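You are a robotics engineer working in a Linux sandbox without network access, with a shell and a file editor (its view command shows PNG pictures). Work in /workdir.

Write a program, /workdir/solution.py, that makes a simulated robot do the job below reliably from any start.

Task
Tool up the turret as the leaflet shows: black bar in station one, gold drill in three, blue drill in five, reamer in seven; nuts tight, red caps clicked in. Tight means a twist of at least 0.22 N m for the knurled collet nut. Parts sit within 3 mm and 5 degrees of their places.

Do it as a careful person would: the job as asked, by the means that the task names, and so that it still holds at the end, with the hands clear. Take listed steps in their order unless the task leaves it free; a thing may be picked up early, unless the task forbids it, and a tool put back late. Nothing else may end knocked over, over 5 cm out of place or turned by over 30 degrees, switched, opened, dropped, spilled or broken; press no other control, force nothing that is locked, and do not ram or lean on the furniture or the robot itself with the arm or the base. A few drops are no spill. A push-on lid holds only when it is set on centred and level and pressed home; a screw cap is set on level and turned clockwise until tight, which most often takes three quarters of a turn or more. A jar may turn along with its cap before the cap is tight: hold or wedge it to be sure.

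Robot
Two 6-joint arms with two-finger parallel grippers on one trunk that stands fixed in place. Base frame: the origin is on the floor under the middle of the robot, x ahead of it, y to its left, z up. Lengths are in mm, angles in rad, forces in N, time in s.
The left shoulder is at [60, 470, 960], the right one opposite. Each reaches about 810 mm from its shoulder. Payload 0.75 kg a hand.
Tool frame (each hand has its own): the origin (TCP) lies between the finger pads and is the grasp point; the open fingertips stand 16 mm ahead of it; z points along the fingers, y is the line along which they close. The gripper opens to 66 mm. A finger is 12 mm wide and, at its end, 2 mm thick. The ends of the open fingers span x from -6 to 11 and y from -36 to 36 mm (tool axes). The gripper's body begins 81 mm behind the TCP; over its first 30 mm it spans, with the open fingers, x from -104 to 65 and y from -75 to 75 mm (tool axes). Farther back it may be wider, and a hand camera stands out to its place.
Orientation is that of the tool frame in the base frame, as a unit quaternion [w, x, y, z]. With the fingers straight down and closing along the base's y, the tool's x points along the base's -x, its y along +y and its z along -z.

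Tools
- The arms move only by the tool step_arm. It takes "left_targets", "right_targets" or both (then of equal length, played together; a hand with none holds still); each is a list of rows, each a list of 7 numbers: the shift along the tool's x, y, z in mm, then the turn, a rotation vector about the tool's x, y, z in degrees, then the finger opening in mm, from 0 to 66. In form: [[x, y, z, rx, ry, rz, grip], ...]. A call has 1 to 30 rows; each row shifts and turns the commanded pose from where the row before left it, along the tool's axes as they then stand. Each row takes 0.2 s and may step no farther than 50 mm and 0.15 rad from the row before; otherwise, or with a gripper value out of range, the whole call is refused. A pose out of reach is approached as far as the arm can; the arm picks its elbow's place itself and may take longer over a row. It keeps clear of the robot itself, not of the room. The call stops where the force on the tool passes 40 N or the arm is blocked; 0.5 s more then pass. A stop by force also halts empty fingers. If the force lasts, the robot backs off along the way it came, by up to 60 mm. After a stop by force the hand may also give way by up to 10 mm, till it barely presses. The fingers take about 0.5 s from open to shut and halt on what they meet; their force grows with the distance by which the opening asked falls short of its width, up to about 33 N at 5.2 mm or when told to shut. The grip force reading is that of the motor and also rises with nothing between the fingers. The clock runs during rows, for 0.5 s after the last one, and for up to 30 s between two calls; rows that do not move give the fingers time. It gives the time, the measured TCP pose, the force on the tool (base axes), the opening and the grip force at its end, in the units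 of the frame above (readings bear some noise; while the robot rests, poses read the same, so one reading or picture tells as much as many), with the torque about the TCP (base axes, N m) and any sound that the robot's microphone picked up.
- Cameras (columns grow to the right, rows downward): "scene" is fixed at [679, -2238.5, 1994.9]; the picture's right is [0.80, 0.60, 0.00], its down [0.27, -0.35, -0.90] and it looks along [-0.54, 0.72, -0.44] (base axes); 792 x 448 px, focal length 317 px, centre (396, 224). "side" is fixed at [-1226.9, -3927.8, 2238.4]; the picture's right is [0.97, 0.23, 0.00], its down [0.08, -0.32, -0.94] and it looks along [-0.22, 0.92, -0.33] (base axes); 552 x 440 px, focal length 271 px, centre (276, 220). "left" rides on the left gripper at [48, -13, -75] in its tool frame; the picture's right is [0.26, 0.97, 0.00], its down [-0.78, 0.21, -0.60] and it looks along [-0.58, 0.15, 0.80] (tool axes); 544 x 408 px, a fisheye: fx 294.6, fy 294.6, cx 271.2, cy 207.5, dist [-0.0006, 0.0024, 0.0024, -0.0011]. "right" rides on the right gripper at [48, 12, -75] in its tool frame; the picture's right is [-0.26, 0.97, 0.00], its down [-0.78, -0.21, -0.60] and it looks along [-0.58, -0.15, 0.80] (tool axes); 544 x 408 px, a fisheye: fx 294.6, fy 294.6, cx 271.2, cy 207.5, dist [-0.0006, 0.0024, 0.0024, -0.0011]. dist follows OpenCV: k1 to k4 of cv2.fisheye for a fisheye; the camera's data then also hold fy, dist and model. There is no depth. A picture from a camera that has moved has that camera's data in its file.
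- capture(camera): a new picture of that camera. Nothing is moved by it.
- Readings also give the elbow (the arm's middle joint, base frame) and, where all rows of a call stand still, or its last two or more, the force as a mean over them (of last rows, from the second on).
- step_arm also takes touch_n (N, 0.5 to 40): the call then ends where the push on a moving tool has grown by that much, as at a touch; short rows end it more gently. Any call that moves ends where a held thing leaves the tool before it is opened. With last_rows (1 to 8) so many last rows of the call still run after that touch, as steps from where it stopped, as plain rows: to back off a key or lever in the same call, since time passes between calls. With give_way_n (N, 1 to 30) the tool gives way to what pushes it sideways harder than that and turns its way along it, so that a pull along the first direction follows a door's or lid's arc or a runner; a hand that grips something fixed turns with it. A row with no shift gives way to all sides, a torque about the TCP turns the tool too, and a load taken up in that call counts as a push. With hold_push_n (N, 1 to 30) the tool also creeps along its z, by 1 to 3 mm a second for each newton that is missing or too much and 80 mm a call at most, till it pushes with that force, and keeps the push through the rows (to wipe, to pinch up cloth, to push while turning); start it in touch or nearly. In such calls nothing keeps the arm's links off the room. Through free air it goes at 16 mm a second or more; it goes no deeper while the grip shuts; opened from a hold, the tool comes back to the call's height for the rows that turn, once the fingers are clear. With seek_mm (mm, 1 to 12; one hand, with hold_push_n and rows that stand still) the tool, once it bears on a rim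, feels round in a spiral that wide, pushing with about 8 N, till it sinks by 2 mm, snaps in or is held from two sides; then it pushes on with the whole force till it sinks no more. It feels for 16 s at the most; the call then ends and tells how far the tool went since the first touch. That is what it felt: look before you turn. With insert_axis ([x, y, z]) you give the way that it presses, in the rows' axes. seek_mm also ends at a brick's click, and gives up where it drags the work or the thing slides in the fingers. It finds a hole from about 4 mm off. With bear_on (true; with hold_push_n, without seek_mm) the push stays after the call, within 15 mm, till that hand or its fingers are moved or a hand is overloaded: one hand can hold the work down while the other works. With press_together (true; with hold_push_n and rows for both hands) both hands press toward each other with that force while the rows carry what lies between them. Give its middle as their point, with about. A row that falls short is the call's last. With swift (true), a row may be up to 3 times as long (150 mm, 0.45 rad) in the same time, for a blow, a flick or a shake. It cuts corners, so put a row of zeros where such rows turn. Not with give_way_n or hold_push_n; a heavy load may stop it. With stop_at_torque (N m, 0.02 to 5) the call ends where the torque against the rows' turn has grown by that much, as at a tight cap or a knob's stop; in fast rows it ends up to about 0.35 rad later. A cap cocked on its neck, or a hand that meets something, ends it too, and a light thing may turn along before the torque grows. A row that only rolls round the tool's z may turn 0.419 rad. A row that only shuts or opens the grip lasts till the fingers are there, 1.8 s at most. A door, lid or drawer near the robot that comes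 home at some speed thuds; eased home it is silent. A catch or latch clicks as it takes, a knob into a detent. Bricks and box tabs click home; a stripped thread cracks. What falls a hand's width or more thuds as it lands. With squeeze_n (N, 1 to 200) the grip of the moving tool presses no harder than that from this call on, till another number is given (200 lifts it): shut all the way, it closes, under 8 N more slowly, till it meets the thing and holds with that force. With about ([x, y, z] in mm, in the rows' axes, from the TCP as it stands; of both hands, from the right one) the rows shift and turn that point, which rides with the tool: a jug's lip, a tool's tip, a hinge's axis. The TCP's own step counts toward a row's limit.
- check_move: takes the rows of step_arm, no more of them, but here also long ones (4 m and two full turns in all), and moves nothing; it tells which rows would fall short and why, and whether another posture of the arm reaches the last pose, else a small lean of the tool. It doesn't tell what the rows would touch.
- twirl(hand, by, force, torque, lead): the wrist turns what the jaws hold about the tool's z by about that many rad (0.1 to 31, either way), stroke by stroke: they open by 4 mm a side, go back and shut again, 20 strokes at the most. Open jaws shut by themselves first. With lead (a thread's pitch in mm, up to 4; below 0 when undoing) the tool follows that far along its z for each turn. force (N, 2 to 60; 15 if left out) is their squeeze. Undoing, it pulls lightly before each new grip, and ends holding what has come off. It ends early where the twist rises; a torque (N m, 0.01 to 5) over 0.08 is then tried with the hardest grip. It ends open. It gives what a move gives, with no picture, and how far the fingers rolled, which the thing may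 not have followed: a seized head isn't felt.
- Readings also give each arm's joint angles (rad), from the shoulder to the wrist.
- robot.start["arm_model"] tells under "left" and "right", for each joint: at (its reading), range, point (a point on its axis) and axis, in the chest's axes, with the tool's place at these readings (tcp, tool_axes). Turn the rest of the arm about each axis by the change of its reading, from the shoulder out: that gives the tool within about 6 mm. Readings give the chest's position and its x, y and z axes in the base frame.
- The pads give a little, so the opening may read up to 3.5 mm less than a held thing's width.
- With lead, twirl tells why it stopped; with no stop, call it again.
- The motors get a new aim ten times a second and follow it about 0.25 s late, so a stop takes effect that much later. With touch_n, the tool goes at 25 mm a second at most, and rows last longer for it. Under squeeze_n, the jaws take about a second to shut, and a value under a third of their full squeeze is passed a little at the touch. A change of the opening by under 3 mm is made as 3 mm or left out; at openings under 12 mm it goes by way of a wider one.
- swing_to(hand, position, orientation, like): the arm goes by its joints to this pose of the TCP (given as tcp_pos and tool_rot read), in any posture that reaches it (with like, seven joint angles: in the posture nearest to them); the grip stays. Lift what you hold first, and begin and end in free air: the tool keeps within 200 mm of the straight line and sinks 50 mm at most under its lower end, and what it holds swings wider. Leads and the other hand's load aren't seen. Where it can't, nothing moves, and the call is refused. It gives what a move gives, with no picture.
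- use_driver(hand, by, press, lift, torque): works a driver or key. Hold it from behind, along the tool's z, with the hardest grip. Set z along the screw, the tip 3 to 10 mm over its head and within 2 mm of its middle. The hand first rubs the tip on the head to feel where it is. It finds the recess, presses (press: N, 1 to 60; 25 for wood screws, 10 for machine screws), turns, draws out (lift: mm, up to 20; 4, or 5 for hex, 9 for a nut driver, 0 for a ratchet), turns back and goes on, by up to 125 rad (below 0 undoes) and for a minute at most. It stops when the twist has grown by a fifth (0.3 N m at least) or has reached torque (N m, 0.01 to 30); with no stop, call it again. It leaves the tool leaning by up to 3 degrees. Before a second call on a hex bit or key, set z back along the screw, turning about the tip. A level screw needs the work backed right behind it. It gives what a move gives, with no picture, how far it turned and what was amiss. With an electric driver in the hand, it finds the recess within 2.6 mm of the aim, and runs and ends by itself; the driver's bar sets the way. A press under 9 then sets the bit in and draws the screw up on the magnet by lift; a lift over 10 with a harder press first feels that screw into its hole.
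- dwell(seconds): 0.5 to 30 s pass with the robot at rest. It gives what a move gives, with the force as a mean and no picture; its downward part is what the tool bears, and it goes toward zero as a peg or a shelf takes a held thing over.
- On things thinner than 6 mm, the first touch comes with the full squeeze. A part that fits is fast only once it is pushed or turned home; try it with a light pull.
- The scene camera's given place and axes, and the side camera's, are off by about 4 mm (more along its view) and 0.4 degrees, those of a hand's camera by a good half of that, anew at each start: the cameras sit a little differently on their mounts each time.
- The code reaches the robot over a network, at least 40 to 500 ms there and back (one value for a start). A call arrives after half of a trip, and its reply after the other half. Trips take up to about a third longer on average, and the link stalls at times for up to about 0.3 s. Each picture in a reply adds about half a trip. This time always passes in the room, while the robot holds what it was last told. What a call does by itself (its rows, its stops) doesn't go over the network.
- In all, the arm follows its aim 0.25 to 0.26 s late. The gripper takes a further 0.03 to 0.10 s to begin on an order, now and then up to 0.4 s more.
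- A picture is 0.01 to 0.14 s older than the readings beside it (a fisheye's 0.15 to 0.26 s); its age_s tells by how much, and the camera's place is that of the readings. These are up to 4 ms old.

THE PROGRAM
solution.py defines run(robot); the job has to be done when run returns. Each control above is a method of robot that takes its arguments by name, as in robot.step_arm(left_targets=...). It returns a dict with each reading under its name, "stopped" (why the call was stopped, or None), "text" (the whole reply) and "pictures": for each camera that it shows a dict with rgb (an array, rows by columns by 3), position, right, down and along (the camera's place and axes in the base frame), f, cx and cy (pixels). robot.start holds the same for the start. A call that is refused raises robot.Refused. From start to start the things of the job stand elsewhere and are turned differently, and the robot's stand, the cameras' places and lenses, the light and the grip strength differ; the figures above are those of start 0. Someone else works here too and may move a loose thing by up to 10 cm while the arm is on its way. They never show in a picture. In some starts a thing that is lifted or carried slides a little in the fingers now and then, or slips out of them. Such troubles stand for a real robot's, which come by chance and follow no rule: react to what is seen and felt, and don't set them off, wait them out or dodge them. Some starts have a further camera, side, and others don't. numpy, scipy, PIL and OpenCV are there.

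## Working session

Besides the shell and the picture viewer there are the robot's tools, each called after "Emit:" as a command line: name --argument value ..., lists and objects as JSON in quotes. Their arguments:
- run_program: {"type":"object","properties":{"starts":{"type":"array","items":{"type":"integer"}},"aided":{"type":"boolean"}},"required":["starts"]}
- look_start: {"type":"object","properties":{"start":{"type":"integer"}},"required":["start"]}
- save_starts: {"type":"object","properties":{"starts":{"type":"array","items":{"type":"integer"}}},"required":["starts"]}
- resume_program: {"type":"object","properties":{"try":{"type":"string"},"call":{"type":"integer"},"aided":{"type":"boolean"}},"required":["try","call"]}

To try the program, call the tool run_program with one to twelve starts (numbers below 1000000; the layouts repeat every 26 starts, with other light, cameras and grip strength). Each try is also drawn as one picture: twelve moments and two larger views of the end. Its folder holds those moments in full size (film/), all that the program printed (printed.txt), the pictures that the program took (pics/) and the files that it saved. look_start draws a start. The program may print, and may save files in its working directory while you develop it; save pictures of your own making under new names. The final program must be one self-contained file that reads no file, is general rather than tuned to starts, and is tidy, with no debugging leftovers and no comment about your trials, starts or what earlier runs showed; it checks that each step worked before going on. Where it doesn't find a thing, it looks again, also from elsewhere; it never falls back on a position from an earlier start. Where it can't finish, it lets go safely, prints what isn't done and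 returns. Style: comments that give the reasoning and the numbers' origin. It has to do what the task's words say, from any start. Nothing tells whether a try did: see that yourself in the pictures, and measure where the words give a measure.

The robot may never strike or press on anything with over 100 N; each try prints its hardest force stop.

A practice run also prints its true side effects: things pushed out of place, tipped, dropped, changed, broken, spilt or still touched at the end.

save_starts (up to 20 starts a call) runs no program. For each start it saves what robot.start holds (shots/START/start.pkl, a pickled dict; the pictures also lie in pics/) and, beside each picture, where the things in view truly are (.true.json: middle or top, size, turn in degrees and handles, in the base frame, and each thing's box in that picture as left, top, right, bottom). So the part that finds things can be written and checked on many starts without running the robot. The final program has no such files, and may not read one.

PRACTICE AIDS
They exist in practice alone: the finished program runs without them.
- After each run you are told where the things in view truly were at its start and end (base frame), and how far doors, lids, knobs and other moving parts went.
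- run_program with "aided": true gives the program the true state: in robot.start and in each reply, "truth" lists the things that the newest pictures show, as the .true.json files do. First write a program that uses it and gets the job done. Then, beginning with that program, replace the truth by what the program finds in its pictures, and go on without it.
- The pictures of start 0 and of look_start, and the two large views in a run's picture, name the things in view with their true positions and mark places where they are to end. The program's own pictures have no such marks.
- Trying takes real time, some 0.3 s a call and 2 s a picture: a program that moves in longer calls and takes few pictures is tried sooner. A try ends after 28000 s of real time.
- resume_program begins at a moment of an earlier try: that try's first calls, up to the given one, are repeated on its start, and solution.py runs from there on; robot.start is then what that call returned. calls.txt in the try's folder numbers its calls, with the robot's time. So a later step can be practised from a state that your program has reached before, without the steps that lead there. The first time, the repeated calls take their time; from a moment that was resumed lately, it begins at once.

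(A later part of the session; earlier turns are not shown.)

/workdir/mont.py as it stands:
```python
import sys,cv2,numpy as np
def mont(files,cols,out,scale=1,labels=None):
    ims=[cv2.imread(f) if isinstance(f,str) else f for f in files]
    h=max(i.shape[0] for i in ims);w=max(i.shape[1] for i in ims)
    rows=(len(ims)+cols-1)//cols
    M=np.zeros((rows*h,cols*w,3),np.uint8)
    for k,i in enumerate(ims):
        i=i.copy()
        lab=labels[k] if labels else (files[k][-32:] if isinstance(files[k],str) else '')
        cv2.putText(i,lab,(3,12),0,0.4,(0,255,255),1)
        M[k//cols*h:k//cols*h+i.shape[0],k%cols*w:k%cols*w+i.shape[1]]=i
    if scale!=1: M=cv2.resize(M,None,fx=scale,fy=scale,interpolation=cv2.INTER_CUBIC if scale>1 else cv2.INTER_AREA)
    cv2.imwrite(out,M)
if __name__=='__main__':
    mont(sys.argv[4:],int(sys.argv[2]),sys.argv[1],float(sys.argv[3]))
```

```bash
cd /workdir && cat src/e_room.py src/f_rig.py
```

```text
# ------------------------------------------------------------------------------ keeping clear
def balls_along(a, b, first, last):
    """Overlapping balls (x, y, z, radius) from a to b."""
    a, b = np.r_[a, first], np.r_[b, last]
    return np.linspace(a, b, max(2, math.ceil(norm(b[:3] - a[:3]) / (0.9 * max(first, last))) + 1))


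# The hand, as one hand's camera shows the other: fingers, rail, camera, bracket and wrist. The
# balls behind the fingers are 4 mm too large, as the arm's place is less sure than the tool's.
FINGER_BALLS = np.vstack(
    [balls_along((tip, 1.3, 14.6), (pad, 4.5, 0), 1.8, 3.8) for tip, pad in ((0.6, -3.5), (3.8, 2.5), (7.1, 8.5))]
    + [balls_along((pad, 6.3, -6), (root, 16, -50), 5.3, 11) for pad, root in ((-4.5, -17), (2, 0), (8, 18))]
    + [balls_along((-14, 18, -68), (14, 18, -68), 13, 13)])
PALM_BALLS = np.vstack(
    [balls_along((x, -66, -86), (x, 66, -86), 14, 14) for x in (-10, 10)]
    + [balls_along((30, 11, -85), (51, 13, -82), 12, 14), balls_along((-28, 0, -94), (-28, 0, -120), 16, 20)]
    + [balls_along((-60, y, -122), (-92, y, -112), 18, 19) for y in (-12, 12)]
    + [balls_along((0, 0, -118), (0, 0, -200), 25, 36)]) + [0, 0, 0, 4]
LINK_RADIUS = 42.0


def hand_balls(hand, opening):
    fingers = [(FINGER_BALLS + [0, opening / 2, 0, 0]) * [1, side, 1, 1] for side in (-1, 1)]
    return np.vstack(fingers + [PALM_BALLS * [1, MIRROR[hand], 1, 1]])


def link_balls(places):
    share = np.linspace(0, 1, 7)[:, None]
    points = np.vstack([places[0] + share * (places[1] - places[0]), places[1] + share * (places[2] - places[1])])
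    return np.c_[points[3:], np.full(len(points) - 3, LINK_RADIUS)]


def placed(balls, pose):
    return np.c_[pose(balls[:, :3]), balls[:, 3]]


class Balls:
    """A solid made of balls."""

    def __init__(self, name, balls):
        self.name, self.points, self.radii = name, balls[:, :3], balls[:, 3]
        self.centre = self.points.mean(0)
        self.reach = float((np.linalg.norm(self.points - self.centre, axis=1) + self.radii).max())

    def distance(self, points):
        return (np.linalg.norm(points[..., None, :] - self.points, axis=-1) - self.radii).min(-1)

    def hides(self, eye, points, grow=0.0):
        rays, centres = points - eye, self.points - eye
        length = np.linalg.norm(rays, axis=-1)[..., None] + 1e-9
        along = rays @ centres.T / length
        nearest = np.clip(along, 0, length)
        return ((centres ** 2).sum(1) - 2 * along * nearest + nearest ** 2 < (self.radii + grow) ** 2).any(-1)


def clearance(balls, solids, enough=40.0):
    """The least gap between the balls and the solids, where that is less than enough."""
    points, radii = balls[:, :3], balls[:, 3]
    low, high = (points - radii[:, None]).min(0), (points + radii[:, None]).max(0)
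    least = enough
    for solid in solids:
        if norm(solid.centre - np.clip(solid.centre, low, high)) - solid.reach < least:
            near = ((points - solid.centre) ** 2).sum(1) < (solid.reach + radii + max(least, 0)) ** 2
            if near.any():
                least = min(least, float((solid.distance(points[near]) - radii[near]).min()))
    return least


def raised(hand, q, height):
    """The posture swung up about the shoulder by that height; the wrist keeps the hand's lean."""
    tool = forward(hand, q)
    swing = height / max(norm((tool.p - SHOULDER[hand])[:2]), 200)
    straight_up = inverse(hand, tool.shifted(UP * height))
    if joint_room(straight_up) > 0 and np.abs(straight_up - q).max() < 1.2:
        return straight_up
    return np.clip(q + swing * np.array([0, -1, 0, 0, math.cos(q[3]), 0]), JOINT_LOW, JOINT_HIGH)


def between(path, step=0.06):
    """The path with postures put in so that no joint moves more than a step."""
    return [a + (b - a) * share for a, b in zip(path, path[1:])
            for share in np.linspace(0, 1, math.ceil(np.abs(b - a).max() / step) + 1)[1:]]


# ----------------------------------------------------------------------------- driving the arms
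class Trouble(Exception):
    """A step did not come out as it should."""


# Friction holds each joint until its command is this far ahead of it (read off the joints' lag
# in either direction, and taken a little low, since too much would make the arm overshoot).
SLACK = np.array([2.6, 6.5, 5.0, 0.5, 1.5, 4.5]) * 1e-3
OPEN = 66.0


def frame(position, axes):
    return Pose(position, Rotation.from_matrix(np.array(axes, float).T).as_matrix())


def picture_pose(picture):
    return frame(picture["position"], [picture[name] for name in ("right", "down", "along")])


def refined(hand, q, pose):
    """Joint readings, sharpened by a reading of the tool's pose; both are rounded."""
    J = jacobian(hand, q) / spread(0.2, 0.06)[:, None]
    miss = forward(hand, q).step_to(pose) / spread(0.2, 0.06)
    return q + np.linalg.solve(J.T @ J + np.eye(6) / (0.15 * DEG) ** 2, J.T @ miss)


class Arm:
    def __init__(self, hand):
        self.hand = hand
        self.way = np.zeros(6)  # the direction in which each joint last went
        self.grip = OPEN
        self.load = None
        self.aim = None  # while it presses on something: the posture that its command stands for
        self.q = self.opening = self.force = self.moment = None

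    def read(self, reply):
        w, *xyz = reply[f"{self.hand}_tool_rot"]
        pose = Pose(reply[f"{self.hand}_tcp_pos"], Rotation.from_quat([*xyz, w]).as_matrix())
        self.q = refined(self.hand, np.array(reply[f"{self.hand}_joint angles"])[REAL_JOINTS], pose)
        self.opening = reply[f"{self.hand}_gripper_width"]
        self.force, self.moment = (np.array(reply[f"{self.hand}_{name}"]) for name in ("contact_force", "moment"))

    def row(self, shift=(0, 0, 0), rotation=(0, 0, 0)):
        return [float(v) for v in (*shift, *np.degrees(rotation), self.grip)]

    def rows(self, path, step=40.0, swing=0.13):
        """The rows that lead the joints from where they are along the path.

        Each joint's command leads by its slack, so that it sets off at once when it turns back.
        """
        rows, q = [], self.q if self.aim is None else self.aim
        command = forward(self.hand, q + self.way * SLACK)
        for goal in path:
            self.way = np.where(np.abs(goal - q) > 0.6e-3, np.sign(goal - q), self.way)
            count = 1
            while True:
                poses = [command] + [forward(self.hand, q + (goal - q) * k / count + self.way * SLACK)
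                                     for k in range(1, count + 1)]
                moves = [a.inv() @ b for a, b in zip(poses, poses[1:])]
                size = max(max(norm(m.p) / step, norm(turn_of(m.R)) / swing) for m in moves)
                if size <= 1:
                    break
                count = max(count + 1, math.ceil(count * min(size, 6)))
            rows += [self.row(m.p, turn_of(m.R)) for m in moves]
            command, q = poses[-1], goal
        return rows


class Rig:
    """The robot's controls, in true poses."""

    def __init__(self, robot):
        self.robot = robot
        self.arms = {hand: Arm(hand) for hand in HANDS}
        self.reply = None
        self.clicks = 0
        self.read(robot.start)
        self.calibration = Calibration(MOUNTS)

    def read(self, reply):
        self.reply = reply
        self.clicks += any(sound in str(reply.get("heard")) for sound in ("snap", "click"))
        for arm in self.arms.values():
            arm.read(reply)
        return reply

    def tool(self, hand):
        return self.calibration.tool(hand, self.arms[hand].q)

    def send(self, hand, rows, **options):
        for first in range(0, len(rows), 30):
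            reply = self.read(self.robot.step_arm(**{f"{hand}_targets": rows[first:first + 30]}, **options))
            if reply["stopped"]:
                self.arms[hand].aim = None
                raise Trouble(f"the {hand} arm was {reply['stopped']}")

    def follow(self, hand, path, step=40.0, rest=0, pressing=False):
        """Leads the arm along a path of postures.

        In free air the next move starts from where this one truly ends, which makes up for sag
        and friction. Against a thing that would pile up the push, so there it starts from the aim.
        """
        arm = self.arms[hand]
        self.send(hand, arm.rows(path, step) + [arm.row()] * rest)
        arm.aim = path[-1] if pressing else None

    def line(self, hand, start, end, spacing=12.0):
        """The postures along a straight move of the tool, without the first."""
        step = start.step_to(end)
        count = math.ceil(max(norm(step[:3]) / spacing, norm(step[3:]) / 0.1, 1e-6))
        path = [self.calibration.joints(hand, start.nudged(step * k / count)) for k in range(1, count + 1)]
        if any(joint_room(q) < -0.07 for q in path):
            raise Trouble(f"the {hand} arm cannot follow a straight line there")
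        return path

    def glide(self, hand, goal, spacing=12.0, rest=0, pressing=False):
        arm = self.arms[hand]
        start = self.calibration.tool(hand, arm.q if arm.aim is None else arm.aim)
        self.follow(hand, self.line(hand, start, goal, spacing), rest=rest, pressing=pressing)

    def settle(self, hand, goal, point, within=(0.8, 1.5), tries=6):
        """Brings a point of the tool to its place in the goal pose, within so much (level, in height).

        The joints stick and slip, so each try ends a little differently; returns the last miss.
        """
        for attempt in range(tries + 1):
            before = self.tool(hand)(point)
            miss = before - goal(point)
            if attempt == tries or (norm(miss[:2]) < within[0] + 0.1 * attempt and abs(miss[2]) < within[1] + 0.2 * attempt):
                return miss
            self.glide(hand, goal, rest=1, pressing=True)
            if attempt and norm(miss) > 4 and norm(self.tool(hand)(point) - before) < 0.15 * norm(miss):
                raise Trouble(f"something is in the way of the {hand} hand")
            self.arms[hand].aim = None

    def set_grip(self, hand, opening, **options):
        arm = self.arms[hand]
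        arm.grip = float(np.clip(opening, 0, OPEN))
        self.send(hand, [arm.row()], **options)

    def picture(self, hand):
        picture = self.robot.capture(camera=hand)["pictures"][hand]
        arm = self.arms[hand]
        # The picture's own pose is the finest reading of the arm that there is.
        arm.q = refined(hand, arm.q, picture_pose(picture) @ MOUNTS[hand].inv())
        return View(hand, picture, arm.q, arm.opening)

    def balls(self, hand, q=None, opening=None):
        """The arm with its hand and load, as balls in the base frame."""
        arm = self.arms[hand]
        q = arm.q if q is None else q
        tool, places, _ = links(hand, q + self.calibration.arm(hand)[:6])
        own = hand_balls(hand, arm.opening if opening is None else opening)
        if arm.load:
            own = np.vstack([own, placed(arm.load.kind.balls, arm.load.grasp)])
        return placed(np.vstack([placed(own, tool), link_balls(places)]), self.calibration.trunk(hand))

    def other_arm(self, hand):
        balls = self.balls(OTHER[hand])
        # The robot keeps a wide berth of its own from the other arm, and stops short within it.
        return Balls("other arm", balls[balls[:, 3] > 8] + [0, 0, 0, 15])

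    def route(self, hand, goal, solids):
        """A path of postures to the goal that keeps clear: the straight one, else over the top."""
        start = self.arms[hand].q
        solids = solids + [self.other_arm(hand)]
        ends = [clearance(self.balls(hand, q), solids) for q in (start, goal)]
        best = None
        for first, last in ((0, 0), (40, 40), (90, 90), (0, 90), (90, 0), (150, 150), (230, 230), (310, 310)):
            path = [start] + [raised(hand, q, up) for q, up in ((start, first), (goal, last)) if up] + [goal]
            postures = between(path)
            spare = math.inf
            for q in postures:
                # On the move the arm trails and cuts corners by up to 20 mm; near the ends, where
                # it is slow, it has only to keep the gap that it has there.
                gone = [norm(forward(hand, q).p - forward(hand, end).p) for end in (start, goal)]
                needed = min(22.0, *(gap - 1.5 + 0.15 * way for gap, way in zip(ends, gone)))
                spare = min(spare, clearance(self.balls(hand, q), solids) - needed)
                if best and spare < best[0]:
                    break
            if spare >= 0:
                return path[1:]
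            if best is None or spare > best[0]:
                best = spare, path[1:]
        if best[0] < -8:
            raise Trouble(f"the {hand} arm has no clear way")
        return best[1]

    def travel(self, hand, goal, solids, rest=0):
        if joint_room(goal) < -0.07:
            raise Trouble(f"the {hand} arm does not reach there")
        path = self.route(hand, goal, solids)
        # The last twentieth goes in a row of its own, so that the arm does not swing past.
        before = path[-2] if len(path) > 1 else self.arms[hand].q
        self.follow(hand, path[:-1] + [goal + 0.05 * (before - goal), goal], rest=rest)
```

```bash
cd /workdir && cat src/g_find.py
```

```text
# ------------------------------------------------------------------------------ finding things
def colour_ratios(view):
    """For each pixel the logarithms of red over green, of green over blue, and of green."""
    red, green, blue = np.moveaxis(np.log(cv2.GaussianBlur(np.float32(view.rgb), (0, 0), 1.0) + 6), 2, 0)
    return np.dstack([red - green, green - blue, green])


def has_colour(colour, ratios):
    """Sorts colour ratios, taken against those of the bench's wood, by the parts' materials."""
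    redder, yellower, lighter = np.moveaxis(ratios, -1, 0)
    grey = (redder < -0.06) & (yellower < -0.1) & (yellower > -0.55)
    return {"red": redder > 0.45, "brass": (redder < 0.45) & (yellower > 0.22), "blue": yellower < -0.55,
            "black": grey & (lighter < -0.6),
            # Steel also mirrors the wood, so only about half of it looks grey.
            "steel": grey & (lighter > -0.85)}[colour]


class Backdrop:
    """What a view should show if the bench were bare, and where it shows something else."""

    def __init__(self, view, bench, solids, wood=None):
        self.ratios = colour_ratios(view)
        pixels = np.stack(np.meshgrid(np.arange(0.0, view.lens.width, 2), np.arange(0.0, view.lens.height, 2)), -1)
        ratios, free = self.ratios[::2, ::2], view.free[::2, ::2] > 0
        self.evidence = np.zeros(free.shape, np.float32)  # 1: something else, -1: bare, 0: cannot tell
        self.wood = wood  # the table's colour; the one handed in is for views that show too little of it
        stations = [station(n)[:2] for n in range(1, 9)]
        tops = [(TABLE, 0.0, [], 0), (OCTAGON, TURRET_TOP, stations, STATION_RADIUS)] + list(RACKS.values())
        for corners, top, holes, radius in tops:
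            points = view.on_level(pixels, bench.p[2] + top)
            on = free & (Prism("top", bench, corners, -99, 99).distance(points) < -3)
            local = bench.inv()(points[on])[:, :2]
            plain = ~hidden(solids + view.blockers, view.camera.p, points[on] + 3 * UP, 2.0)
            for hole in holes:
                plain &= np.linalg.norm(local - hole, axis=1) > radius + 3
            if corners is OCTAGON:
                plain &= np.linalg.norm(local, axis=1) > HUB_RADIUS + 4
            on[on] = plain
            if on.sum() < 300:
                continue
            usual = np.median(ratios[on], 0)
            off = ratios[on] - usual
            # Shadows keep the colour to within 0.05 and darken by 0.6 at most.
            self.evidence[on] = np.where((np.hypot(off[:, 0], off[:, 1]) > 0.12) | (off[:, 2] < -0.75), 1, -1)
            if corners is TABLE and (wood is None or (on.sum() > 1500 and norm((usual - wood)[:2]) < 0.1)):
                self.wood = usual


@lru_cache(maxsize=40)
def edge_field(view):
    """Each pixel's edge strength (0 to 1) and direction, as a vector of twice its angle."""
    dx, dy = (cv2.Sobel(view.image, cv2.CV_32F, *order, scale=1 / 8) for order in ((1, 0), (0, 1)))
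    xx, yy, xy = (dx * dx).mean(2), (dy * dy).mean(2), (dx * dy).mean(2)
    weight = np.clip((np.sqrt(xx + yy) - 2) / 5, 0, 1) / (xx + yy + 1e-6) * view.free
    return cv2.GaussianBlur(np.dstack([(xx - yy) * weight, 2 * xy * weight]), (0, 0), 1.3)


def ground_grid(xs, ys):
    return np.stack([*np.meshgrid(xs, ys, indexing="ij"), np.zeros((len(xs), len(ys)))], -1)


def find_leaflet(views, bench):
    """The leaflet's place on the bench: the rectangle of its size where no view shows wood."""
    size = 2.0
    xs, ys = np.arange(90, 480, size), np.arange(-460, 460, size)
    grid = bench(ground_grid(xs, ys))
    wood = np.zeros(grid.shape[:2], np.float32)
    for view in views:
        wood += (sample(view.backdrop.evidence, view.project(grid) / 2, cv2.INTER_NEAREST) < 0) & ~hidden(
            fixture_solids(bench), view.camera.p, grid + UP)
    wood = np.minimum(wood, 1)
    rim = outline(rectangle(0, LEAFLET_DEPTH, -LEAFLET_WIDTH / 2, LEAFLET_WIDTH / 2), 0, 1)
    rim = rim[rim.points[:, 0] < 0.6 * LEAFLET_DEPTH]
    places = ground_grid(np.arange(130, 300, 3.0), np.arange(-180, 180, 5.0)).reshape(-1, 3)
    best = None
    for angle in np.arange(-21, 22, 1.5) * DEG:
        turned = rim.moved(Pose(np.zeros(3), about_z(angle)))
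        merit = 0
        for step in (-9, -3, 3, 9):
            cells = ((places[:, None] + turned.points + step * turned.side)[..., :2] - [xs[0], ys[0]]) / size
            merit = merit + np.sign(step) * sample(wood, cells[..., ::-1]).mean(1)
        if best is None or merit.max() > best[0]:
            best = merit.max(), Pose(places[merit.argmax()], about_z(angle))
    return best[1]


def level_under(points, bench):
    """The height over the table of the fixture, if any, that lies under each point."""
    level = np.zeros(points.shape[:-1])
    for solid in fixture_solids(bench):
        if isinstance(solid, Prism):
            over = solid.distance(points * [1, 1, 0] + UP * (bench.p[2] + 1)) < 0
            level[over] = np.maximum(level[over], solid.high)
    return level


class Clutter:
    """Cells over the bench, rated by how well the views agree that something stands there."""

    def __init__(self, views, bench, solids, centre, reach):
        size = 4.0
        x, y, _ = bench.inv()(centre)
        grid = bench(ground_grid(np.arange(max(-210, x - reach), min(400, x + reach), size),
                                 np.arange(max(-590, y - reach), min(590, y + reach), size)))
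        grid[..., 2] += level_under(grid, bench)
        self.cells = grid + UP * np.array([5.0, 18.0, 34.0, 60.0])[:, None, None, None]
        total, count = np.zeros((2,) + self.cells.shape[:-1], np.float32)
        for view in views:
            evidence = sample(view.backdrop.evidence, view.project(self.cells) / 2, cv2.INTER_NEAREST)
            told = evidence != 0
            evidence[told] *= ~hidden(solids, view.camera.p, self.cells[told])
            total += evidence
            count += np.abs(evidence)
        self.merit = np.array([cv2.GaussianBlur(layer, (0, 0), 5 / size) for layer in np.maximum(total / (count + 1), 0)])

    def strike_off(self, solids):
        for solid in solids:
            self.merit[solid.distance(self.cells) < 14] = 0

    def spots(self, most):
        """The best places, one by one."""
        for _ in range(most):
            if self.merit.max() < 0.1:
                return
            spot = self.cells[np.unravel_index(self.merit.argmax(), self.merit.shape)]
            self.merit[:, np.linalg.norm((self.cells[0] - spot)[..., :2], axis=-1) < 24] = 0
            yield spot


def views_of(point, views, solids, most=5):
    """The views that show the point and its surroundings best."""
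    cloud = point + 20 * np.array([(0, 0, 0), (1, 0, 0), (-1, 0, 0), (0, 1, 0), (0, -1, 0), (0, 0, 1)])
    rated = []
    for view in views:
        share = (view.shows(cloud) & ~hidden(solids + view.blockers, view.camera.p, cloud + 3 * UP)).mean()
        if share > 0.4:
            rated.append((share ** 2 / norm(point - view.camera.p), view))
    return [view for _, view in sorted(rated, key=lambda pair: -pair[0])[:most]]


def part_edges(kind, pose, view, solids, spacing):
    edges = kind.edges(pose, view.camera.p, spacing)
    edges = edges[view.shows(edges.points)]
    return edges[~hidden(solids + view.blockers, view.camera.p, edges.points + 0.7 * UP, -0.3)]


class Fit:
    """A part's pose as fitted to the edges in some views, and how well it suits them."""

    def __init__(self, kind, pose, doubt, views, solids, reaches=(5, 3, 2), start=None):
        """pose and doubt are what is known beforehand: the spread of the middle's place and of the turn."""
        self.kind, self.views = kind, views
        middle = Pose(UP * kind.length / 2)
        expected, fitted, prior = pose @ middle, (start or pose) @ middle, np.linalg.inv(doubt)
        for reach in reaches:
            found, rows = [], []
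            for view in views:
                edges = part_edges(kind, fitted @ middle.inv(), view, solids, 2.0)
                offset, weight, gain, seen = find_edges(view, view.camera, edges, reach)
                found.append((offset, weight, seen))
                rows.append(np.hstack([gain, cross(edges.points - fitted.p, gain)]))
            (offset, weight, seen), rows = (np.concatenate(column) for column in zip(*found)), np.vstack(rows)
            step, self.information, _ = robust_step(rows, offset, weight, 0.4 * reach, prior, fitted.step_to(expected))
            fitted = fitted.nudged(step)
        self.pose, self.middle = fitted @ middle.inv(), fitted.p
        self.count = int(seen.sum())
        # A few points in view agree with anything, so they count as so many misses more.
        self.agrees = agreement(offset - rows @ step, weight, seen) * self.count / (self.count + 12)
        self.solids = solids

    @cached_property
    def coloured(self):
        """From 0 to 1: whether the part's place has the part's colour."""
        core, found = self.pose(self.kind.core), []
        for view in self.views:
            shown = core[view.shows(core) & ~hidden(self.solids + view.blockers, view.camera.p, core, -0.5)]
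            found.append(has_colour(self.kind.colour, sample(view.backdrop.ratios, view.project(shown)) - view.backdrop.wood))
        found = np.concatenate(found)
        return min(1.0, found.sum() / (len(found) + 2) / (0.45 if self.kind.colour == "steel" else 0.75))

    @property
    def merit(self):
        return self.agrees * self.coloured


@lru_cache(maxsize=None)
def all_directions(count=130):
    """Directions spread evenly over the sphere, some 18 degrees apart."""
    z = np.linspace(-1, 1, count)
    return [math.sqrt(1 - h * h) * flat(2.39996 * k) + h * UP for k, h in enumerate(z)]


def search_part(kind, spot, directions, views, solids, bench, tries):
    """Tries the part near the spot with its axis in these directions; returns the best fits."""
    steps = np.arange(-21, 22, 3.0)
    support = float(level_under(spot[None], bench)[0])
    rated = []
    for axis in directions:
        # Upright it may stand in a hole; otherwise it rests on the table or on a fixture.
        levels = np.arange(support, -2, -3.5) if axis[2] == 1 else sorted({0.0, support})
        shifts = (ground_grid(steps, steps).reshape(-1, 1, 3) + np.outer(levels, UP)).reshape(-1, 3)
        pose = kind.resting(axis, np.r_[spot[:2], bench.p[2]])
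        middle, merit, count = pose(UP * kind.length / 2), 0, 12
        for view in views:
            edges = kind.edges(pose, view.camera.p, 5.0)
            edges = edges[~hidden(solids, view.camera.p, edges.points + UP * (support + 1))]
            pixels, normal, _ = edge_frames(view, view.camera, edges)
            # Over so small a range the whole outline just slides across the picture.
            slide = view.project(middle + shifts) - view.project(middle)
            field = sample(edge_field(view), pixels + slide[:, None], cv2.INTER_NEAREST)
            merit = merit + field[..., 0] @ (normal[:, 0] ** 2 - normal[:, 1] ** 2) + field[..., 1] @ (2 * normal.prod(1))
            count += len(edges)
        rated.append((merit.max() / count, pose.shifted(shifts[merit.argmax()])))
    doubt = np.diag(spread(4, 10) ** 2)
    return [Fit(kind, pose, doubt, views, solids, (4, 3, 2, 2)) for _, pose in sorted(rated, key=lambda pair: -pair[0])[:tries]]


def overlaps(kind, pose, solids):
    """Whether the part would run through another one."""
    return clearance(placed(kind.balls, pose), [solid for solid in solids if isinstance(solid, Rod)], 0.0) < -4


SURE = 0.53  # the merit of a part in its true pose is 0.6 to 0.85; that of anything else stays under 0.45


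def find_parts(wanted, views, bench, solids, centre=None, reach=700.0, upright_only=False):
    """Finds as many of the wanted kinds as it can, where no solid is as yet; returns their fits.

    Most parts stand upright, which is quick to try. What is left over is then tried in any pose.
    """
    wanted, solids, found, doubtful = list(wanted), list(solids), [], []
    clutter = Clutter(views, bench, solids, bench.p if centre is None else centre, reach)
    clutter.strike_off(solid for solid in solids if isinstance(solid, Rod))

    def take_best(spot, directions, tries):
        near = views_of(spot, views, solids, 5 if tries == 1 else 4)
        fits = [fit for kind in dict.fromkeys(wanted) if near
                for fit in search_part(kind, spot, directions, near, solids, bench, tries)
                if fit.merit > SURE and not overlaps(kind, fit.pose, solids)]
        if fits:
            best = max(fits, key=lambda fit: fit.merit)
            found.append(best)
            wanted.remove(best.kind)
            solids.extend(best.kind.rods(best.pose))
            clutter.strike_off(best.kind.rods(best.pose))
        return bool(fits)

    for spot in clutter.spots(50):
        if wanted and not take_best(spot, [UP], 1):
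            doubtful.append(spot)
    for spot in [] if upright_only else doubtful[:12]:
        if wanted and all(rod.distance(spot) > 10 for rod in solids if isinstance(rod, Rod)):
            take_best(spot, all_directions(), 6)
    return found


def find_tools(wanted, views, bench, solids):
    """The fits of those tools that stand in their rack."""
    doubt, fits, found = np.diag(spread([1, 1, 0.5], 2) ** 2), [], []
    for slot in TOOL_SLOTS:
        pose = bench @ Pose(slot)
        near = views_of(pose(60 * UP), views, solids)
        fits += [Fit(kind, pose, doubt, near, solids, (3, 2)) for kind in wanted if near]
    for fit in sorted(fits, key=lambda fit: -fit.merit):
        if fit.merit > 0.35 and all(fit.kind is not other.kind and norm(fit.pose.p - other.pose.p) > 20 for other in found):
            found.append(fit)
    return found
```

```bash
cd /workdir && cat src/h_eyes.py src/i_plan.py
```

```text
# ------------------------------------------------------------------------------------ looking
TABLE_HEIGHT = 740.0  # only to begin the search with; the pictures then give the true one
STANDING = np.diag(spread([2.5, 2.5, 0.3], 0.1) ** 2)
PARKED = np.array([0.0, -0.55, 2.0, 0.0, 1.6, 0.0])


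class Scout:
    """Takes pictures, and keeps the calibration and the list of parts up to date."""

    def __init__(self, rig):
        self.rig, self.calibration = rig, rig.calibration
        self.parts = []
        self.filled = set()
        self.leaflet = Pose([190.0, 0, 0])  # until it is found: the hands keep high till then
        self.wood = {hand: None for hand in HANDS}

    @property
    def bench(self):
        return self.calibration.bench

    def solids(self, without=()):
        if not self.calibration.sightings:
            return []
        return room_solids(self.bench, self.leaflet) + [
            rod for part in self.parts if part.pose and part not in without for rod in part.solids()]

    def travel(self, hand, goal, rest=0, without=()):
        self.rig.travel(hand, goal, self.solids(without), rest)

    def park(self, hand):
        if np.abs(self.rig.arms[hand].q - PARKED).max() > 0.1:
            self.travel(hand, PARKED)

    def fit_mount(self, view):
        """Finds from the fingers how the camera sits on the hand."""
        mount, edges = MOUNTS[view.hand], finger_edges(view.opening)
        view.mask_fingers(mount)
        doubt = np.diag(spread([2, 2, 3], 0.25) ** 2)
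        fits = [fit_camera(view, mount, doubt, edges, (10, 6, 3, 2), mount.shifted(shift), masked=False)
                for shift in (np.zeros(3), *(2.5 * np.eye(3)), *(-2.5 * np.eye(3)))]
        mount, (information, _), agrees, _ = max(fits, key=lambda fit: fit[2])
        if agrees > 0.6:
            self.calibration.add_mount(view.hand, mount, information)

    def camera_from_turret(self, view):
        """A first pose for a camera that may be some degrees off, from the ring of stations."""
        calibration = self.calibration
        known = bool(calibration.sightings)
        found = find_turret(view, TURRET_TOP + (self.bench.p[2] if known else TABLE_HEIGHT))
        if found is None:
            return None
        pixels, numbers, middle = found
        if not known:
            calibration.put_bench(middle - UP * TURRET_TOP)
        expected, doubt = calibration.predict(view.hand, view.q)
        points, prior, camera = self.bench(np.array([station(n) for n in numbers])), np.linalg.inv(doubt), expected
        for _ in range(8):
            seen = view.project(points, camera)
            J = np.stack([(view.project(points, camera.nudged(1e-4 * e)) - seen).ravel() / 1e-4 for e in np.eye(6)], 1)
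            pull = J.T @ (pixels - seen).ravel() + prior @ camera.step_to(expected)
            camera = camera.nudged(np.linalg.solve(J.T @ J + prior, pull))
        return camera

    def look(self, hand):
        """Takes a picture and works out where the camera truly was."""
        calibration, view = self.calibration, self.rig.picture(hand)
        count = sum(sighting[0] == hand for sighting in calibration.sightings)
        if count < 3:
            self.fit_mount(view)
        mount = calibration.mount(hand)
        view.mask_fingers(mount)
        view.place(calibration.predict(hand, view.q)[0], mount)
        start = self.camera_from_turret(view) if count < 3 else view.camera
        if start is None:
            return view
        view.place(start, mount)
        expected, doubt = calibration.predict(hand, view.q)
        load = self.rig.arms[hand].load
        held = load.solids(view.tool @ load.grasp) if load else []
        view.blockers = [Balls("other arm", self.rig.balls(OTHER[hand]))]
        parts = [rod for part in self.parts if part.pose for rod in part.solids()]
        edges = visible_fixture_edges(view, self.bench, self.filled, parts + held + view.blockers)
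        if len(edges) >= 40:
            camera, evidence, agrees, _ = fit_camera(view, expected, doubt, edges,
                                                     (8, 6, 4, 3, 2) if count < 6 else (5, 3, 2), start)
            if agrees > 0.45:
                on_bench = self.bench.inv() @ camera
                calibration.add(hand, view.q, camera, *evidence)
                view.place(self.bench @ on_bench, mount)
                view.anchored = True
        view.backdrop = Backdrop(view, self.bench, room_solids(self.bench, self.leaflet) + held, self.wood[hand])
        self.wood[hand] = view.backdrop.wood
        return view

    def for_arm(self, view, pose):
        """A pose seen in a view, as the arm's readings would have it: what they are still off by drops out."""
        return self.calibration.tool(view.hand, view.q) @ view.tool.inv() @ pose

    def viewpoint(self, hand, target, distance, towards, lean):
        """The posture from which the target is seen clear of the fingers, if the arm has one."""
        mount, R = self.calibration.mount(hand), aimed(towards, lean)
        sight = R @ mount.R @ unit([0.0, -0.27, 1.0])  # above the fingertips in the picture
        q = self.calibration.joints(hand, Pose(target - distance * sight - R @ mount.p, R))
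        return q if joint_room(q) > 0 else None

    def find_bench(self):
        """Looks for the turret from high up, then calibrates each arm on it from all round."""
        for hand in HANDS:
            self.park(hand)
        for hand in HANDS:
            s = MIRROR[hand]
            for x, y in ((480, 0), (480, -200), (400, 150), (620, -100)):
                guess = self.bench.p if self.calibration.sightings else np.array([x, s * y, TABLE_HEIGHT])
                q = self.viewpoint(hand, guess + UP * TURRET_TOP, 360, heading(guess - SHOULDER[hand]) + y / 1000, 0.2)
                if q is not None:
                    self.travel(hand, q, rest=2)
                    if self.look(hand).anchored:
                        break
            else:
                raise Trouble("the turret was not found")
            middle = self.bench(UP * TURRET_TOP)
            outward = heading(middle - SHOULDER[hand])
            for distance, swing, lean in ((320, -45, 15), (290, 40, 15), (280, 0, 45), (260, -75, 10), (260, 20, 0)):
                for more in (0, 10, 20, 30):
                    q = self.viewpoint(hand, middle, distance, outward + s * swing * DEG, (lean + more) * DEG)
                    if q is not None and clearance(self.rig.balls(hand, q), self.solids()) > 35:
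                        self.travel(hand, q, rest=2)
                        self.look(hand)
                        break
            self.park(hand)

    def look_at(self, hand, target, distance, swing=0.0):
        """A picture of the target from as nearly above as the arm can manage; None if it cannot."""
        towards, solids = heading(target - SHOULDER[hand]) + swing, self.solids()
        for lean in np.arange(8, 70, 8) * DEG:
            q = self.viewpoint(hand, target, distance, towards, lean)
            if q is not None and strain(q) < 3 and clearance(self.rig.balls(hand, q), solids) > 25:
                self.travel(hand, q, rest=1)
                return self.look(hand)
        return None

    def survey(self, distance, swing):
        """Pictures of the whole table top, each place in three or more."""
        views = []
        for hand in HANDS:
            self.park(OTHER[hand])
            for row, y in enumerate((460, 280, 100)):
                for x in (-130, 30, 190)[::(-1) ** row]:
                    target = self.bench([x, -MIRROR[hand] * y, 0])
                    views.append(self.look_at(hand, target, distance, MIRROR[hand] * swing))
        return [view for view in views if view]

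    def take_stock(self, gone=0):
        """Finds the leaflet and all the parts that are not fitted yet; gone are known to be lost."""
        fitted, views = [part for part in self.parts if part.step], []
        for distance, swing in ((320, 0.0), (270, 0.5), (250, -0.5)):
            views += self.survey(distance, swing)
            for view in views:
                view.backdrop = Backdrop(view, self.bench, fixture_solids(self.bench), self.wood[view.hand])
            self.leaflet = find_leaflet(views, self.bench)
            self.parts = list(fitted)
            for view in views:
                view.backdrop = Backdrop(view, self.bench, self.solids(), self.wood[view.hand])
            self.enter(find_tools([kind for kind in self.missing() if kind in TOOLS], views, self.bench, self.solids()))
            self.enter(find_parts(self.missing(), views, self.bench, self.solids()))
            if len(self.missing()) <= gone:
                break

    def missing(self):
        kinds = list(KIT)
        for part in self.parts:
            kinds.remove(part.kind)
        return kinds

    def enter(self, fits):
        for fit in fits:
            self.parts.append(Part(fit.kind, self.at_rest(fit).pose))

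    def at_rest(self, fit):
        """A part that seems to stand upright on a level surface does so exactly: fits it once more."""
        level = self.bench.p[2] + float(level_under(fit.pose.p[None], self.bench)[0])
        if angle_between(fit.pose.R[:, 2], UP) > 7 * DEG or abs(fit.pose.p[2] - level) > 2.5:
            return fit
        return Fit(fit.kind, Pose([*fit.middle[:2], level]), STANDING, fit.views, fit.solids, (3, 2))


# ---------------------------------------------------------------------------- choosing a grasp
BACK_OFF = 42.0  # from this far back along the fingers the hand has the part in view and is clear
LEG_COST = 7.0  # what setting a part down on the way and taking it anew counts against a plan


class Hold:
    """A way to hold a part: the hand, its lean against the part's axis and the height gripped.

    pad is the point of the tool that is put on the axis, 6 mm short of the fingertips as a rule.
    """

    def __init__(self, hand, lean, height, depth=10.0):
        self.hand, self.lean, self.height, self.pad = hand, lean, height, np.array([3.5, 0.0, depth])
        self.key = (hand, round(lean, 3), round(height, 1), round(depth, 1))

    @staticmethod
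    def of(hand, grasp):
        """The hold that a part has with this pose in the tool."""
        axis = grasp.R[:, 2]
        height = (np.array([3.5, 0.0, 10.0]) - grasp.p) @ axis
        hold = Hold(hand, math.atan2(-axis[0], -axis[2]), height)
        hold.pad = grasp(UP * height)
        return hold

    def tool(self, pose, spin):
        """The tool's pose on a part, coming at it from the side that spin gives."""
        R = aimed(spin, self.lean)
        return pose @ Pose(UP * self.height - R @ self.pad, R)


class Site:
    """A place where a part rests or is to rest, and how far it has to be lifted to come free."""

    def __init__(self, pose, lift, solids):
        # A turned part looks the same from all sides. With its x axis in the upright plane, the
        # spins 0 and pi are those at which the fingers close level.
        axis = pose.R[:, 2]
        self.pose = Pose(pose.p, about_z(heading(axis)) @ about_y(angle_between(UP, axis)))
        self.lift, self.solids = lift, solids
        self.options = {}

    def nearby(self, reach):
        return [solid for solid in self.solids if norm(solid.centre - self.pose.p) < solid.reach + reach]


def backed_off(tool, distance=BACK_OFF):
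    return tool.shifted(-distance * tool.R[:, 2])


def jaw_rooms(kind, height):
    """Openings for coming at a part: with 8 mm to spare on each side, or 4 where it is crowded."""
    width = 2 * kind.radius_at(height)
    return [min(OPEN, width + 16), width + 8]


def strain(q):
    """What speaks against a posture: a straight elbow or wrist, and joints near their ends."""
    return (max(0.0, 0.9 - q[2]) * 8 + max(0.0, 0.6 - q[4]) * 10 + 0.8 * abs(q[3])
            + max(0.0, 0.25 - joint_room(q)) * 10)


class Approach:
    """How a hand comes at a site: from which side, and with the jaws how far open."""

    def __init__(self, cost, spin, opening):
        self.cost, self.spin, self.opening = cost, spin, opening


def postures_for(rig, hand, poses):
    """The postures for poses that follow each other, or None if the arm cannot take them all."""
    postures = []
    for pose in poses:
        q = rig.calibration.joints(hand, pose)
        if joint_room(q) <= 0 or (postures and np.abs(q - postures[0]).max() > 0.9):
            return None
        postures.append(q)
    return postures


def best_approach(rig, kind, hold, site):
    """The best way to come at a site with this hold, or None."""
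    if hold.key in site.options:
        return site.options[hold.key]
    hand, reachable = hold.hand, []
    outward = unit(site.pose.p - SHOULDER[hand])
    for spin in np.arange(0, 360, 10) * DEG:
        tool = hold.tool(site.pose, spin)
        if tool.R[2, 2] > 0.05 or abs(tool.R[2, 1]) > 0.55 or tool.R[:, 2] @ outward < -0.55:
            continue
        poses = [tool, tool.shifted(UP * site.lift), backed_off(tool)]
        postures = postures_for(rig, hand, poses)
        if postures:
            reachable.append((max(strain(q) for q in postures) + 4 * abs(tool.R[2, 1]), spin, poses, postures))
    best, solids = None, site.nearby(330)
    for effort, spin, (tool, lifted, back), postures in sorted(reachable, key=lambda option: option[0]):
        for rank, opening in enumerate(jaw_rooms(kind, hold.height)):
            cost, own = effort + 4 * rank, hand_balls(hand, opening)
            if (best and cost >= best.cost) or clearance(placed(own, tool), solids, 1.0) < 0.5:
                continue
            # The fingertips end just over what the part stands on; the room to the sides is what counts.
            swept = [tool.shifted(6 * UP), backed_off(tool, BACK_OFF / 2), back, tool.shifted(UP * site.lift / 2), lifted]
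            arm = link_balls(links(hand, postures[0])[1])
            gap = clearance(np.vstack([placed(own, pose) for pose in swept] + [arm]), solids, 7.0)
            cost += 2.5 * (7.0 - gap)
            if gap > 1.0 and (best is None or cost < best.cost):
                best = Approach(cost, spin, opening)
    site.options[hold.key] = best
    return best


class Leg:
    """One carry: a hold that suits both the site it starts from and the one it ends at."""

    def __init__(self, cost, hold, source, target, taking):
        self.cost, self.hold, self.source, self.target, self.taking = cost, hold, source, target, taking


@lru_cache(maxsize=None)
def holds_of(kind):
    """All holds with what speaks against each, best first.

    At a lean of about 30 degrees the camera sees both the part's foot and the hole under it. The
    grip by the very tips is for thin things that lie flat.
    """
    holds = [(abs(lean - 30) * 3 * DEG + 4 * (lean < 10) + 2 * rank + 5 * (depth > 10), Hold(hand, lean * DEG, height, depth))
             for lean in range(-150, 151, 10) for rank, height in enumerate(kind.grips) for hand in HANDS
             for depth in ((10.0, 13.2) if kind in TOOLS else (10.0,))]
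    return sorted(holds, key=lambda pair: pair[0])


def best_leg(rig, kind, source, target, limit=math.inf):
    """The best single carry between two sites that costs less than the limit, or None."""
    best = None
    for cost, hold in holds_of(kind):
        if cost >= limit:
            break
        # The site that has been asked about more often has the answer at hand.
        first, second = sorted((source, target), key=lambda site: -len(site.options))
        one = best_approach(rig, kind, hold, first)
        two = one and cost + one.cost < limit and best_approach(rig, kind, hold, second)
        if two and cost + one.cost + two.cost < limit:
            limit = cost + one.cost + two.cost
            best = Leg(limit, hold, source, target, source.options[hold.key])
    return best


def free_places(bench, solids, room, lying):
    """Level places with that much room round them, well apart, those nearest to both arms first."""
    points = bench(ground_grid(np.arange(-180, 200, 10.0), np.arange(-540, 541, 10.0))).reshape(-1, 3)
    level = level_under(points, bench)
    points[:, 2] += level
    ring = np.array([flat(a) for a in np.arange(8) * math.pi / 4])
    good = (level_under(points[:, None] + 24 * ring, bench) == level[:, None]).all(1) & (level < (1 if lying else 50))
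    for _, _, holes, radius in RACKS.values():
        for hole in holes:
            good &= np.linalg.norm((points - bench([*hole, 0]))[:, :2], axis=1) > radius + 22
    for solid in solids:
        for height in (12.0, 45.0):
            under = isinstance(solid, Prism) and solid.name in ("table", *RACKS)
            good &= (solid.distance(points + UP * height) > room) | (under and solid.high <= level)
    points, places = points[good], []
    while len(points):
        farthest = np.max([np.linalg.norm(points - shoulder, axis=1) for shoulder in SHOULDER.values()], 0)
        places.append(points[farthest.argmin()])
        points = points[np.linalg.norm(points - places[-1], axis=1) > 75]
    return places


def rests(kind, bench, solids, lying):
    """Sites where the part can be set down on the way."""
    if lying:
        return [Site(kind.resting(kind.lying_axis(a * DEG), place), 30, solids)
                for place in free_places(bench, solids, kind.length / 2 + 22, True)[:9] for a in range(0, 360, 30)]
    if kind in TOOLS:
        slots = [bench @ Pose(slot) for slot in TOOL_SLOTS]
        return [Site(pose, 45, solids) for pose in slots if not overlaps(kind, pose, solids)]
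    return [Site(Pose(place), 25, solids) for place in free_places(bench, solids, kind.radius + 20, False)[:10]]


def first_leg(rig, kind, source, target, bench, limit=math.inf):
    """The first carry of the best way from source to target, and the whole way's cost; or None.

    Where no one hold suits both sites, the part is set down on the way: upright to change hands,
    lying to be turned round or over.
    """
    leg = best_leg(rig, kind, source, target, limit)
    best = leg and (leg.cost, leg)

    def bound():
        return best[0] if best else limit

    if bound() < LEG_COST + 2 or not any(best_approach(rig, kind, hold, source) for _, hold in holds_of(kind)):
        return best
    standing = rests(kind, bench, source.solids, False)
    onward = {site: best_leg(rig, kind, site, target, bound() - LEG_COST) for site in standing}
    for site in standing:
        leg = onward[site] and best_leg(rig, kind, source, site, bound() - LEG_COST - onward[site].cost)
        if leg:
            best = leg.cost + LEG_COST + onward[site].cost, leg
    if bound() < 25 or angle_between(source.pose.R[:, 2], UP) < 30 * DEG:
        return best
    standing = sorted((site for site in standing if onward[site]), key=lambda site: onward[site].cost)[:3]
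    for site in rests(kind, bench, source.solids, True):
        leg = best_leg(rig, kind, source, site, bound() - LEG_COST - 2)
        for end, rest in [(target, 0.0)] + [(via, LEG_COST + onward[via].cost) for via in standing] if leg else []:
            second = best_leg(rig, kind, site, end, bound() - LEG_COST - leg.cost - rest)
            if second:
                best = leg.cost + LEG_COST + second.cost + rest, leg
    return best
```

```bash
cd /workdir && cat xlog.py dev.py ex12.py t16.py; ls; ls runs | tail -8
```

```text
import pickle
np.set_printoptions(precision=2,suppress=True,linewidth=200)
LOGF=open('log.txt','w')
def log(*a): print(*a,file=LOGF,flush=True)
class Spy:
    def __init__(s,robot): s._r=robot; s.start=robot.start; s.Refused=robot.Refused; s.calls=[('start',{},robot.start)]
    def __getattr__(s,name):
        def f(**k):
            r=getattr(s._r,name)(**k); s.calls.append((name,k,r)); return r
        return f
    def save(s): pickle.dump(s.calls,open('log.pkl','wb'))
SAVED=[]
_look=Scout.look
def _spy_look(self,hand):
    v=_look(self,hand);B=self.bench.inv()
    arms={h:(B@self.rig.tool(h)) for h in HANDS}
    SAVED.append(dict(hand=hand,pic=self.rig.robot.calls[-1][2]['pictures'][hand],q=v.q,opening=v.opening,anchored=v.anchored,camera=((B@v.camera).p,(B@v.camera).R),
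        mount=(self.calibration.mount(hand).p,self.calibration.mount(hand).R),bench=(self.bench.p,self.bench.R),tools={h:(a.p,a.R) for h,a in arms.items()},call=len(self.rig.robot.calls)-1,
        truth=self.rig.robot.calls[-1][2].get('truth'),other=B(v.blockers[0].points) if v.blockers else None,otherr=v.blockers[0].radii if v.blockers else None))
    v.index=len(SAVED)-1
    return v
Scout.look=_spy_look
def save_views(): pickle.dump(SAVED,open('views.pkl','wb'))
def truth_parts(robot):
    T={}
    for n,k,r in robot.calls:
        for t in r.get('truth') or []: T[(t['name'],tuple(t['centre']))]=t
    return list(T.values())
KN={'boring holder':BORING_HOLDER,'collet holder':COLLET_HOLDER,'reducing sleeve':SLEEVE,'spring collet':COLLET,'knurled collet nut':NUT,'blanking cap':CAP,'twist drill':GOLD_DRILL,'boring bar':BLACK_BAR,'reamer':REAMER,'short spot drill':BLUE_DRILL}
def truth_origin(T):
    d=[t for t in T if t['name']=='twist drill'][0]['centre']
    return np.array([round((d[0]-60)/5)*5,round((d[1]+192.5)/10)*10,740.])
def parts_from_truth(robot,sc):
    T=truth_parts(robot);O=truth_origin(T);robot.O=O
    sc.parts=[Part(KN[t['name']],sc.bench@Pose(np.r_[t['centre'][:2],t['foot_top_z'][0]]-O)) for t in T if t['name'] in KN]
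def truth_near(robot,sc,kind,p):
    T=robot.calls[-1][2].get('truth') or [];p=sc.bench.inv()(p)+robot.O
    c=[t for t in T if KN.get(t['name']) is kind]
    if not c: return None
    t=min(c,key=lambda t:norm(t['centre']-p));return np.array(t['centre'])-p,t['tilt'],t['yaw'],np.array(t['foot_top_z'])-740
def extra(r):
    return {k:v for k,v in r.items() if not k.startswith(('left_','right_','chest')) and k not in('text','truth','pictures','time') and 'allow a turn' not in k and v is not None}
import copy
KINDS={k.name:k for k in KN.values()}
def P2(p): return None if p is None else (p.p,p.R)
def P1(p): return None if p is None else Pose(*p)
def dump_state(robot,sc,tag):
    c=sc.calibration
    st=dict(x=c.x,guess=c.guess,doubt=c.doubt,sight=[(h,q,P2(s),i) for h,q,s,i in c.sightings],ms=[(h,P2(m),i) for h,m,i in c.mount_sightings],
      parts=[(p.kind.name,P2(p.pose),P2(p.grasp)) for p in sc.parts],filled=sc.filled,O=getattr(robot,'O',None),
      arms={h:(a.way,a.grip,sc.parts.index(a.load) if a.load else None) for h,a in sc.rig.arms.items()})
    pickle.dump(st,open(f'state_{tag}.pkl','wb'));log('STATE',tag,'call',len(robot.calls)-1,'t',sc.rig.reply['time'])
def load_state(robot,sc,path):
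    st=pickle.load(open(path,'rb'));c=sc.calibration
    c.x,c.guess,c.doubt=st['x'],st['guess'],st['doubt'];c.sightings=[(h,q,P1(s),i) for h,q,s,i in st['sight']];c.mount_sightings=[(h,P1(m),i) for h,m,i in st['ms']]
    sc.parts=[]
    for n,p,g in st['parts']:
        sc.parts.append(Part(KINDS[n],P1(p)));sc.parts[-1].grasp=P1(g)
    sc.filled=st['filled'];robot.O=st['O']
    for h,(w,g,l) in st['arms'].items():
        a=sc.rig.arms[h];a.way,a.grip,a.load=w,g,None if l is None else sc.parts[l]
import glob,pickle,sys,time,json
for f in sorted(glob.glob('/workdir/src/*.py')): exec(compile(open(f).read(),f,'exec'))
from mont import mont
np.set_printoptions(precision=2,suppress=True,linewidth=200)
def given(p): return Pose(p['position'],Rotation.from_matrix(np.array([p['right'],p['down'],p['along']]).T).as_matrix())
def mounts_of(S): return {h:forward(h,np.array(S['arm_model'][h]['at'])[REAL_JOINTS]).inv()@given(S['pictures'][h]) for h in HANDS}
def load(run):
    L=pickle.load(open(f'runs/{run}/log.pkl','rb'));S=L[0][2];M=mounts_of(S);V=[]
    for n,k,r in L:
        for h,p in r['pictures'].items():
            if h in HANDS:
                q=np.array(r[h+'_joint angles'])[REAL_JOINTS]
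                v=View(h,p,q,r[h+'_gripper_width']);v.given=given(p);v.reply=r;V.append(v)
    return S,M,V
def draw(v,E=None,cam=None,s=1.8,gamma=1,mask=False,col=(0,255,0)):
    im=cv2.resize((255*(v.rgb[...,::-1]/255)**gamma).astype(np.uint8),None,fx=s,fy=s,interpolation=cv2.INTER_CUBIC)
    if mask:
        m=cv2.resize(v.free*255,im.shape[1::-1]);im[cv2.Canny(m,50,100)>0]=(0,0,255)
    if E is not None: dots(im,v,E.points,cam,s,col)
    return im
def dots(im,v,X,cam=None,s=1.8,col=(0,255,0)):
    for u in (v.project(X,cam)+.5)*s-.5:
        if np.abs(u).max()<5000: cv2.circle(im,(int(round(u[0]*8)),int(round(u[1]*8))),6,col,-1,cv2.LINE_AA,3)
def views(run):
    out=[]
    for d in pickle.load(open(f'runs/{run}/views.pkl','rb')):
        v=View(d['hand'],d['pic'],d['q'],d['opening']);v.mount=Pose(*d['mount']);v.place(Pose(*d['camera']),v.mount);v.mask_fingers(v.mount);v.anchored=d['anchored'];v.d=d
        v.blockers=[Balls('o',np.c_[d['other'],d['otherr']])] if d.get('other') is not None else []
        out.append(v)
    return out
def crop(v,c,half=45,size=300,gamma=.8):
    """virtual pinhole looking at c, upright"""
    z=unit(c-v.camera.p);x=unit(cross(z,UP)) if abs(z[2])<.999 else np.array([0,1.,0]);y=cross(z,x)
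    g=(np.arange(size)+.5)/size*2*half-half
    P=c+g[None,:,None]*x+g[:,None,None]*y
    im=sample(v.rgb,v.project(P),cv2.INTER_CUBIC)
    d=norm(c-v.camera.p)
    def pr(X):
        Y=X-v.camera.p;k=d/(Y@z);return (np.stack([Y@x*k,Y@y*k],-1)+half)/(2*half)*size-.5
    return (255*(im[...,::-1]/255)**gamma).astype(np.uint8).copy(),pr
def pts(im,U,col=(0,255,0),r=5):
    for u in U:
        if np.abs(u).max()<5000: cv2.circle(im,(int(round(u[0]*8)),int(round(u[1]*8))),r,col,-1,cv2.LINE_AA,3)
KN={'boring holder':BORING_HOLDER,'collet holder':COLLET_HOLDER,'reducing sleeve':SLEEVE,'spring collet':COLLET,'knurled collet nut':NUT,'blanking cap':CAP,'twist drill':GOLD_DRILL,'boring bar':BLACK_BAR,'reamer':REAMER,'short spot drill':BLUE_DRILL}
def truth_of(V):
    T={(t['name'],tuple(t['centre'])):t for v in V for t in v.d['truth'] or []}
    d=[t for t in T.values() if t['name']=='twist drill'][0]['centre']
    O=np.array([round((d[0]-60)/5)*5,round((d[1]+192.5)/10)*10,740.])
    return [dict(t,c=np.array(t['centre'])-O,kind=KN.get(t['name']),foot=t['foot_top_z'][0]-740) for t in T.values()]
def run(robot):
    robot=Spy(robot);rig=Rig(robot);sc=Scout(rig);cal=rig.calibration
    try:
        sc.find_bench();log(len(SAVED),rig.reply['time'],sc.bench.p)
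        V=sc.survey();log(len(V),[v.anchored for v in V],rig.reply['time'])
        robot.O=None;dump_state(robot,sc,'survey')
    finally:
        save_views()
from dev import *
B=Pose(np.zeros(3))
def prep(V):
    for v in V: v.backdrop=Backdrop(v,B,fixture_solids(B))
    lf=find_leaflet(V,B);sol=room_solids(B,lf)
    for v in V: v.backdrop=Backdrop(v,B,sol)
    w=np.median([v.backdrop.wood for v in V if v.backdrop.wood is not None],0)
    for v in V:
        if v.backdrop.wood is None: v.backdrop.wood=w
    return lf,sol
if __name__=='__main__':
  for run in sys.argv[1:]:
    V=views(run);T=truth_of(V);t0=time.time()
    lf,sol=prep(V);t=[t for t in T if t['name']=='leaflet'][0]
    print(run,'leaflet',(lf([96.5,0,0])-t['c'])[:2],heading(lf.R[:,0])/DEG-90-t['yaw'],'%.0fs'%(time.time()-t0))
    F=find_tools(TOOLS,V,B,sol);sol=sol+[r for f in F for r in f.kind.rods(f.pose)]
    F+=find_parts([k for k in KIT if k not in TOOLS],V,B,sol)
    out=[]
    for f in F:
        t=min((t for t in T if t['kind'] is f.kind),key=lambda t:norm(t['c']-f.middle));tl=angle_between(f.pose.R[:,2],UP)/DEG
        out.append('%s %.2f e%.1f t%d/%d'%(f.kind.name[:8],f.merit,norm(t['c']-f.middle),tl,t['tilt']))
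    print('  ',len(F),'%.0fs'%(time.time()-t0),' | '.join(out))
    pickle.dump(dict(lf=(lf.p,lf.R),parts=[(f.kind.name,f.pose.p,f.pose.R) for f in F],bench=V[-1].d['bench']),open(f'runs/{run}/found.pkl','wb'))
ba.pkl
ba.py
bak
base.py
build.py
cal0.pkl
cam.py
dev.py
ex1.py
ex10.py
ex11.py
ex12.py
ex2.py
ex3.py
ex4.py
ex5.py
ex6.py
ex7.py
ex8.py
ex9.py
exhead.py
exnut.py
fing.pkl
fing.py
fing2.py
fit0.py
mont.py
mos.py
nom.pkl
pics
pnp0.pkl
pnp0.py
runs
shots
solution.py
src
start0
t1.py
t10.py
t11.py
t12.py
t13.py
t14.py
t15.py
t16.py
t17.py
t18.py
t19.py
t2.py
t3.py
t4.py
t5.py
t6.py
t7.py
t8.py
t9.py
tab.py
v
xlog.py
017_start0
018_start0
019_start0
020_start0
021_start1
021_start2
021_start24
021_start3
```

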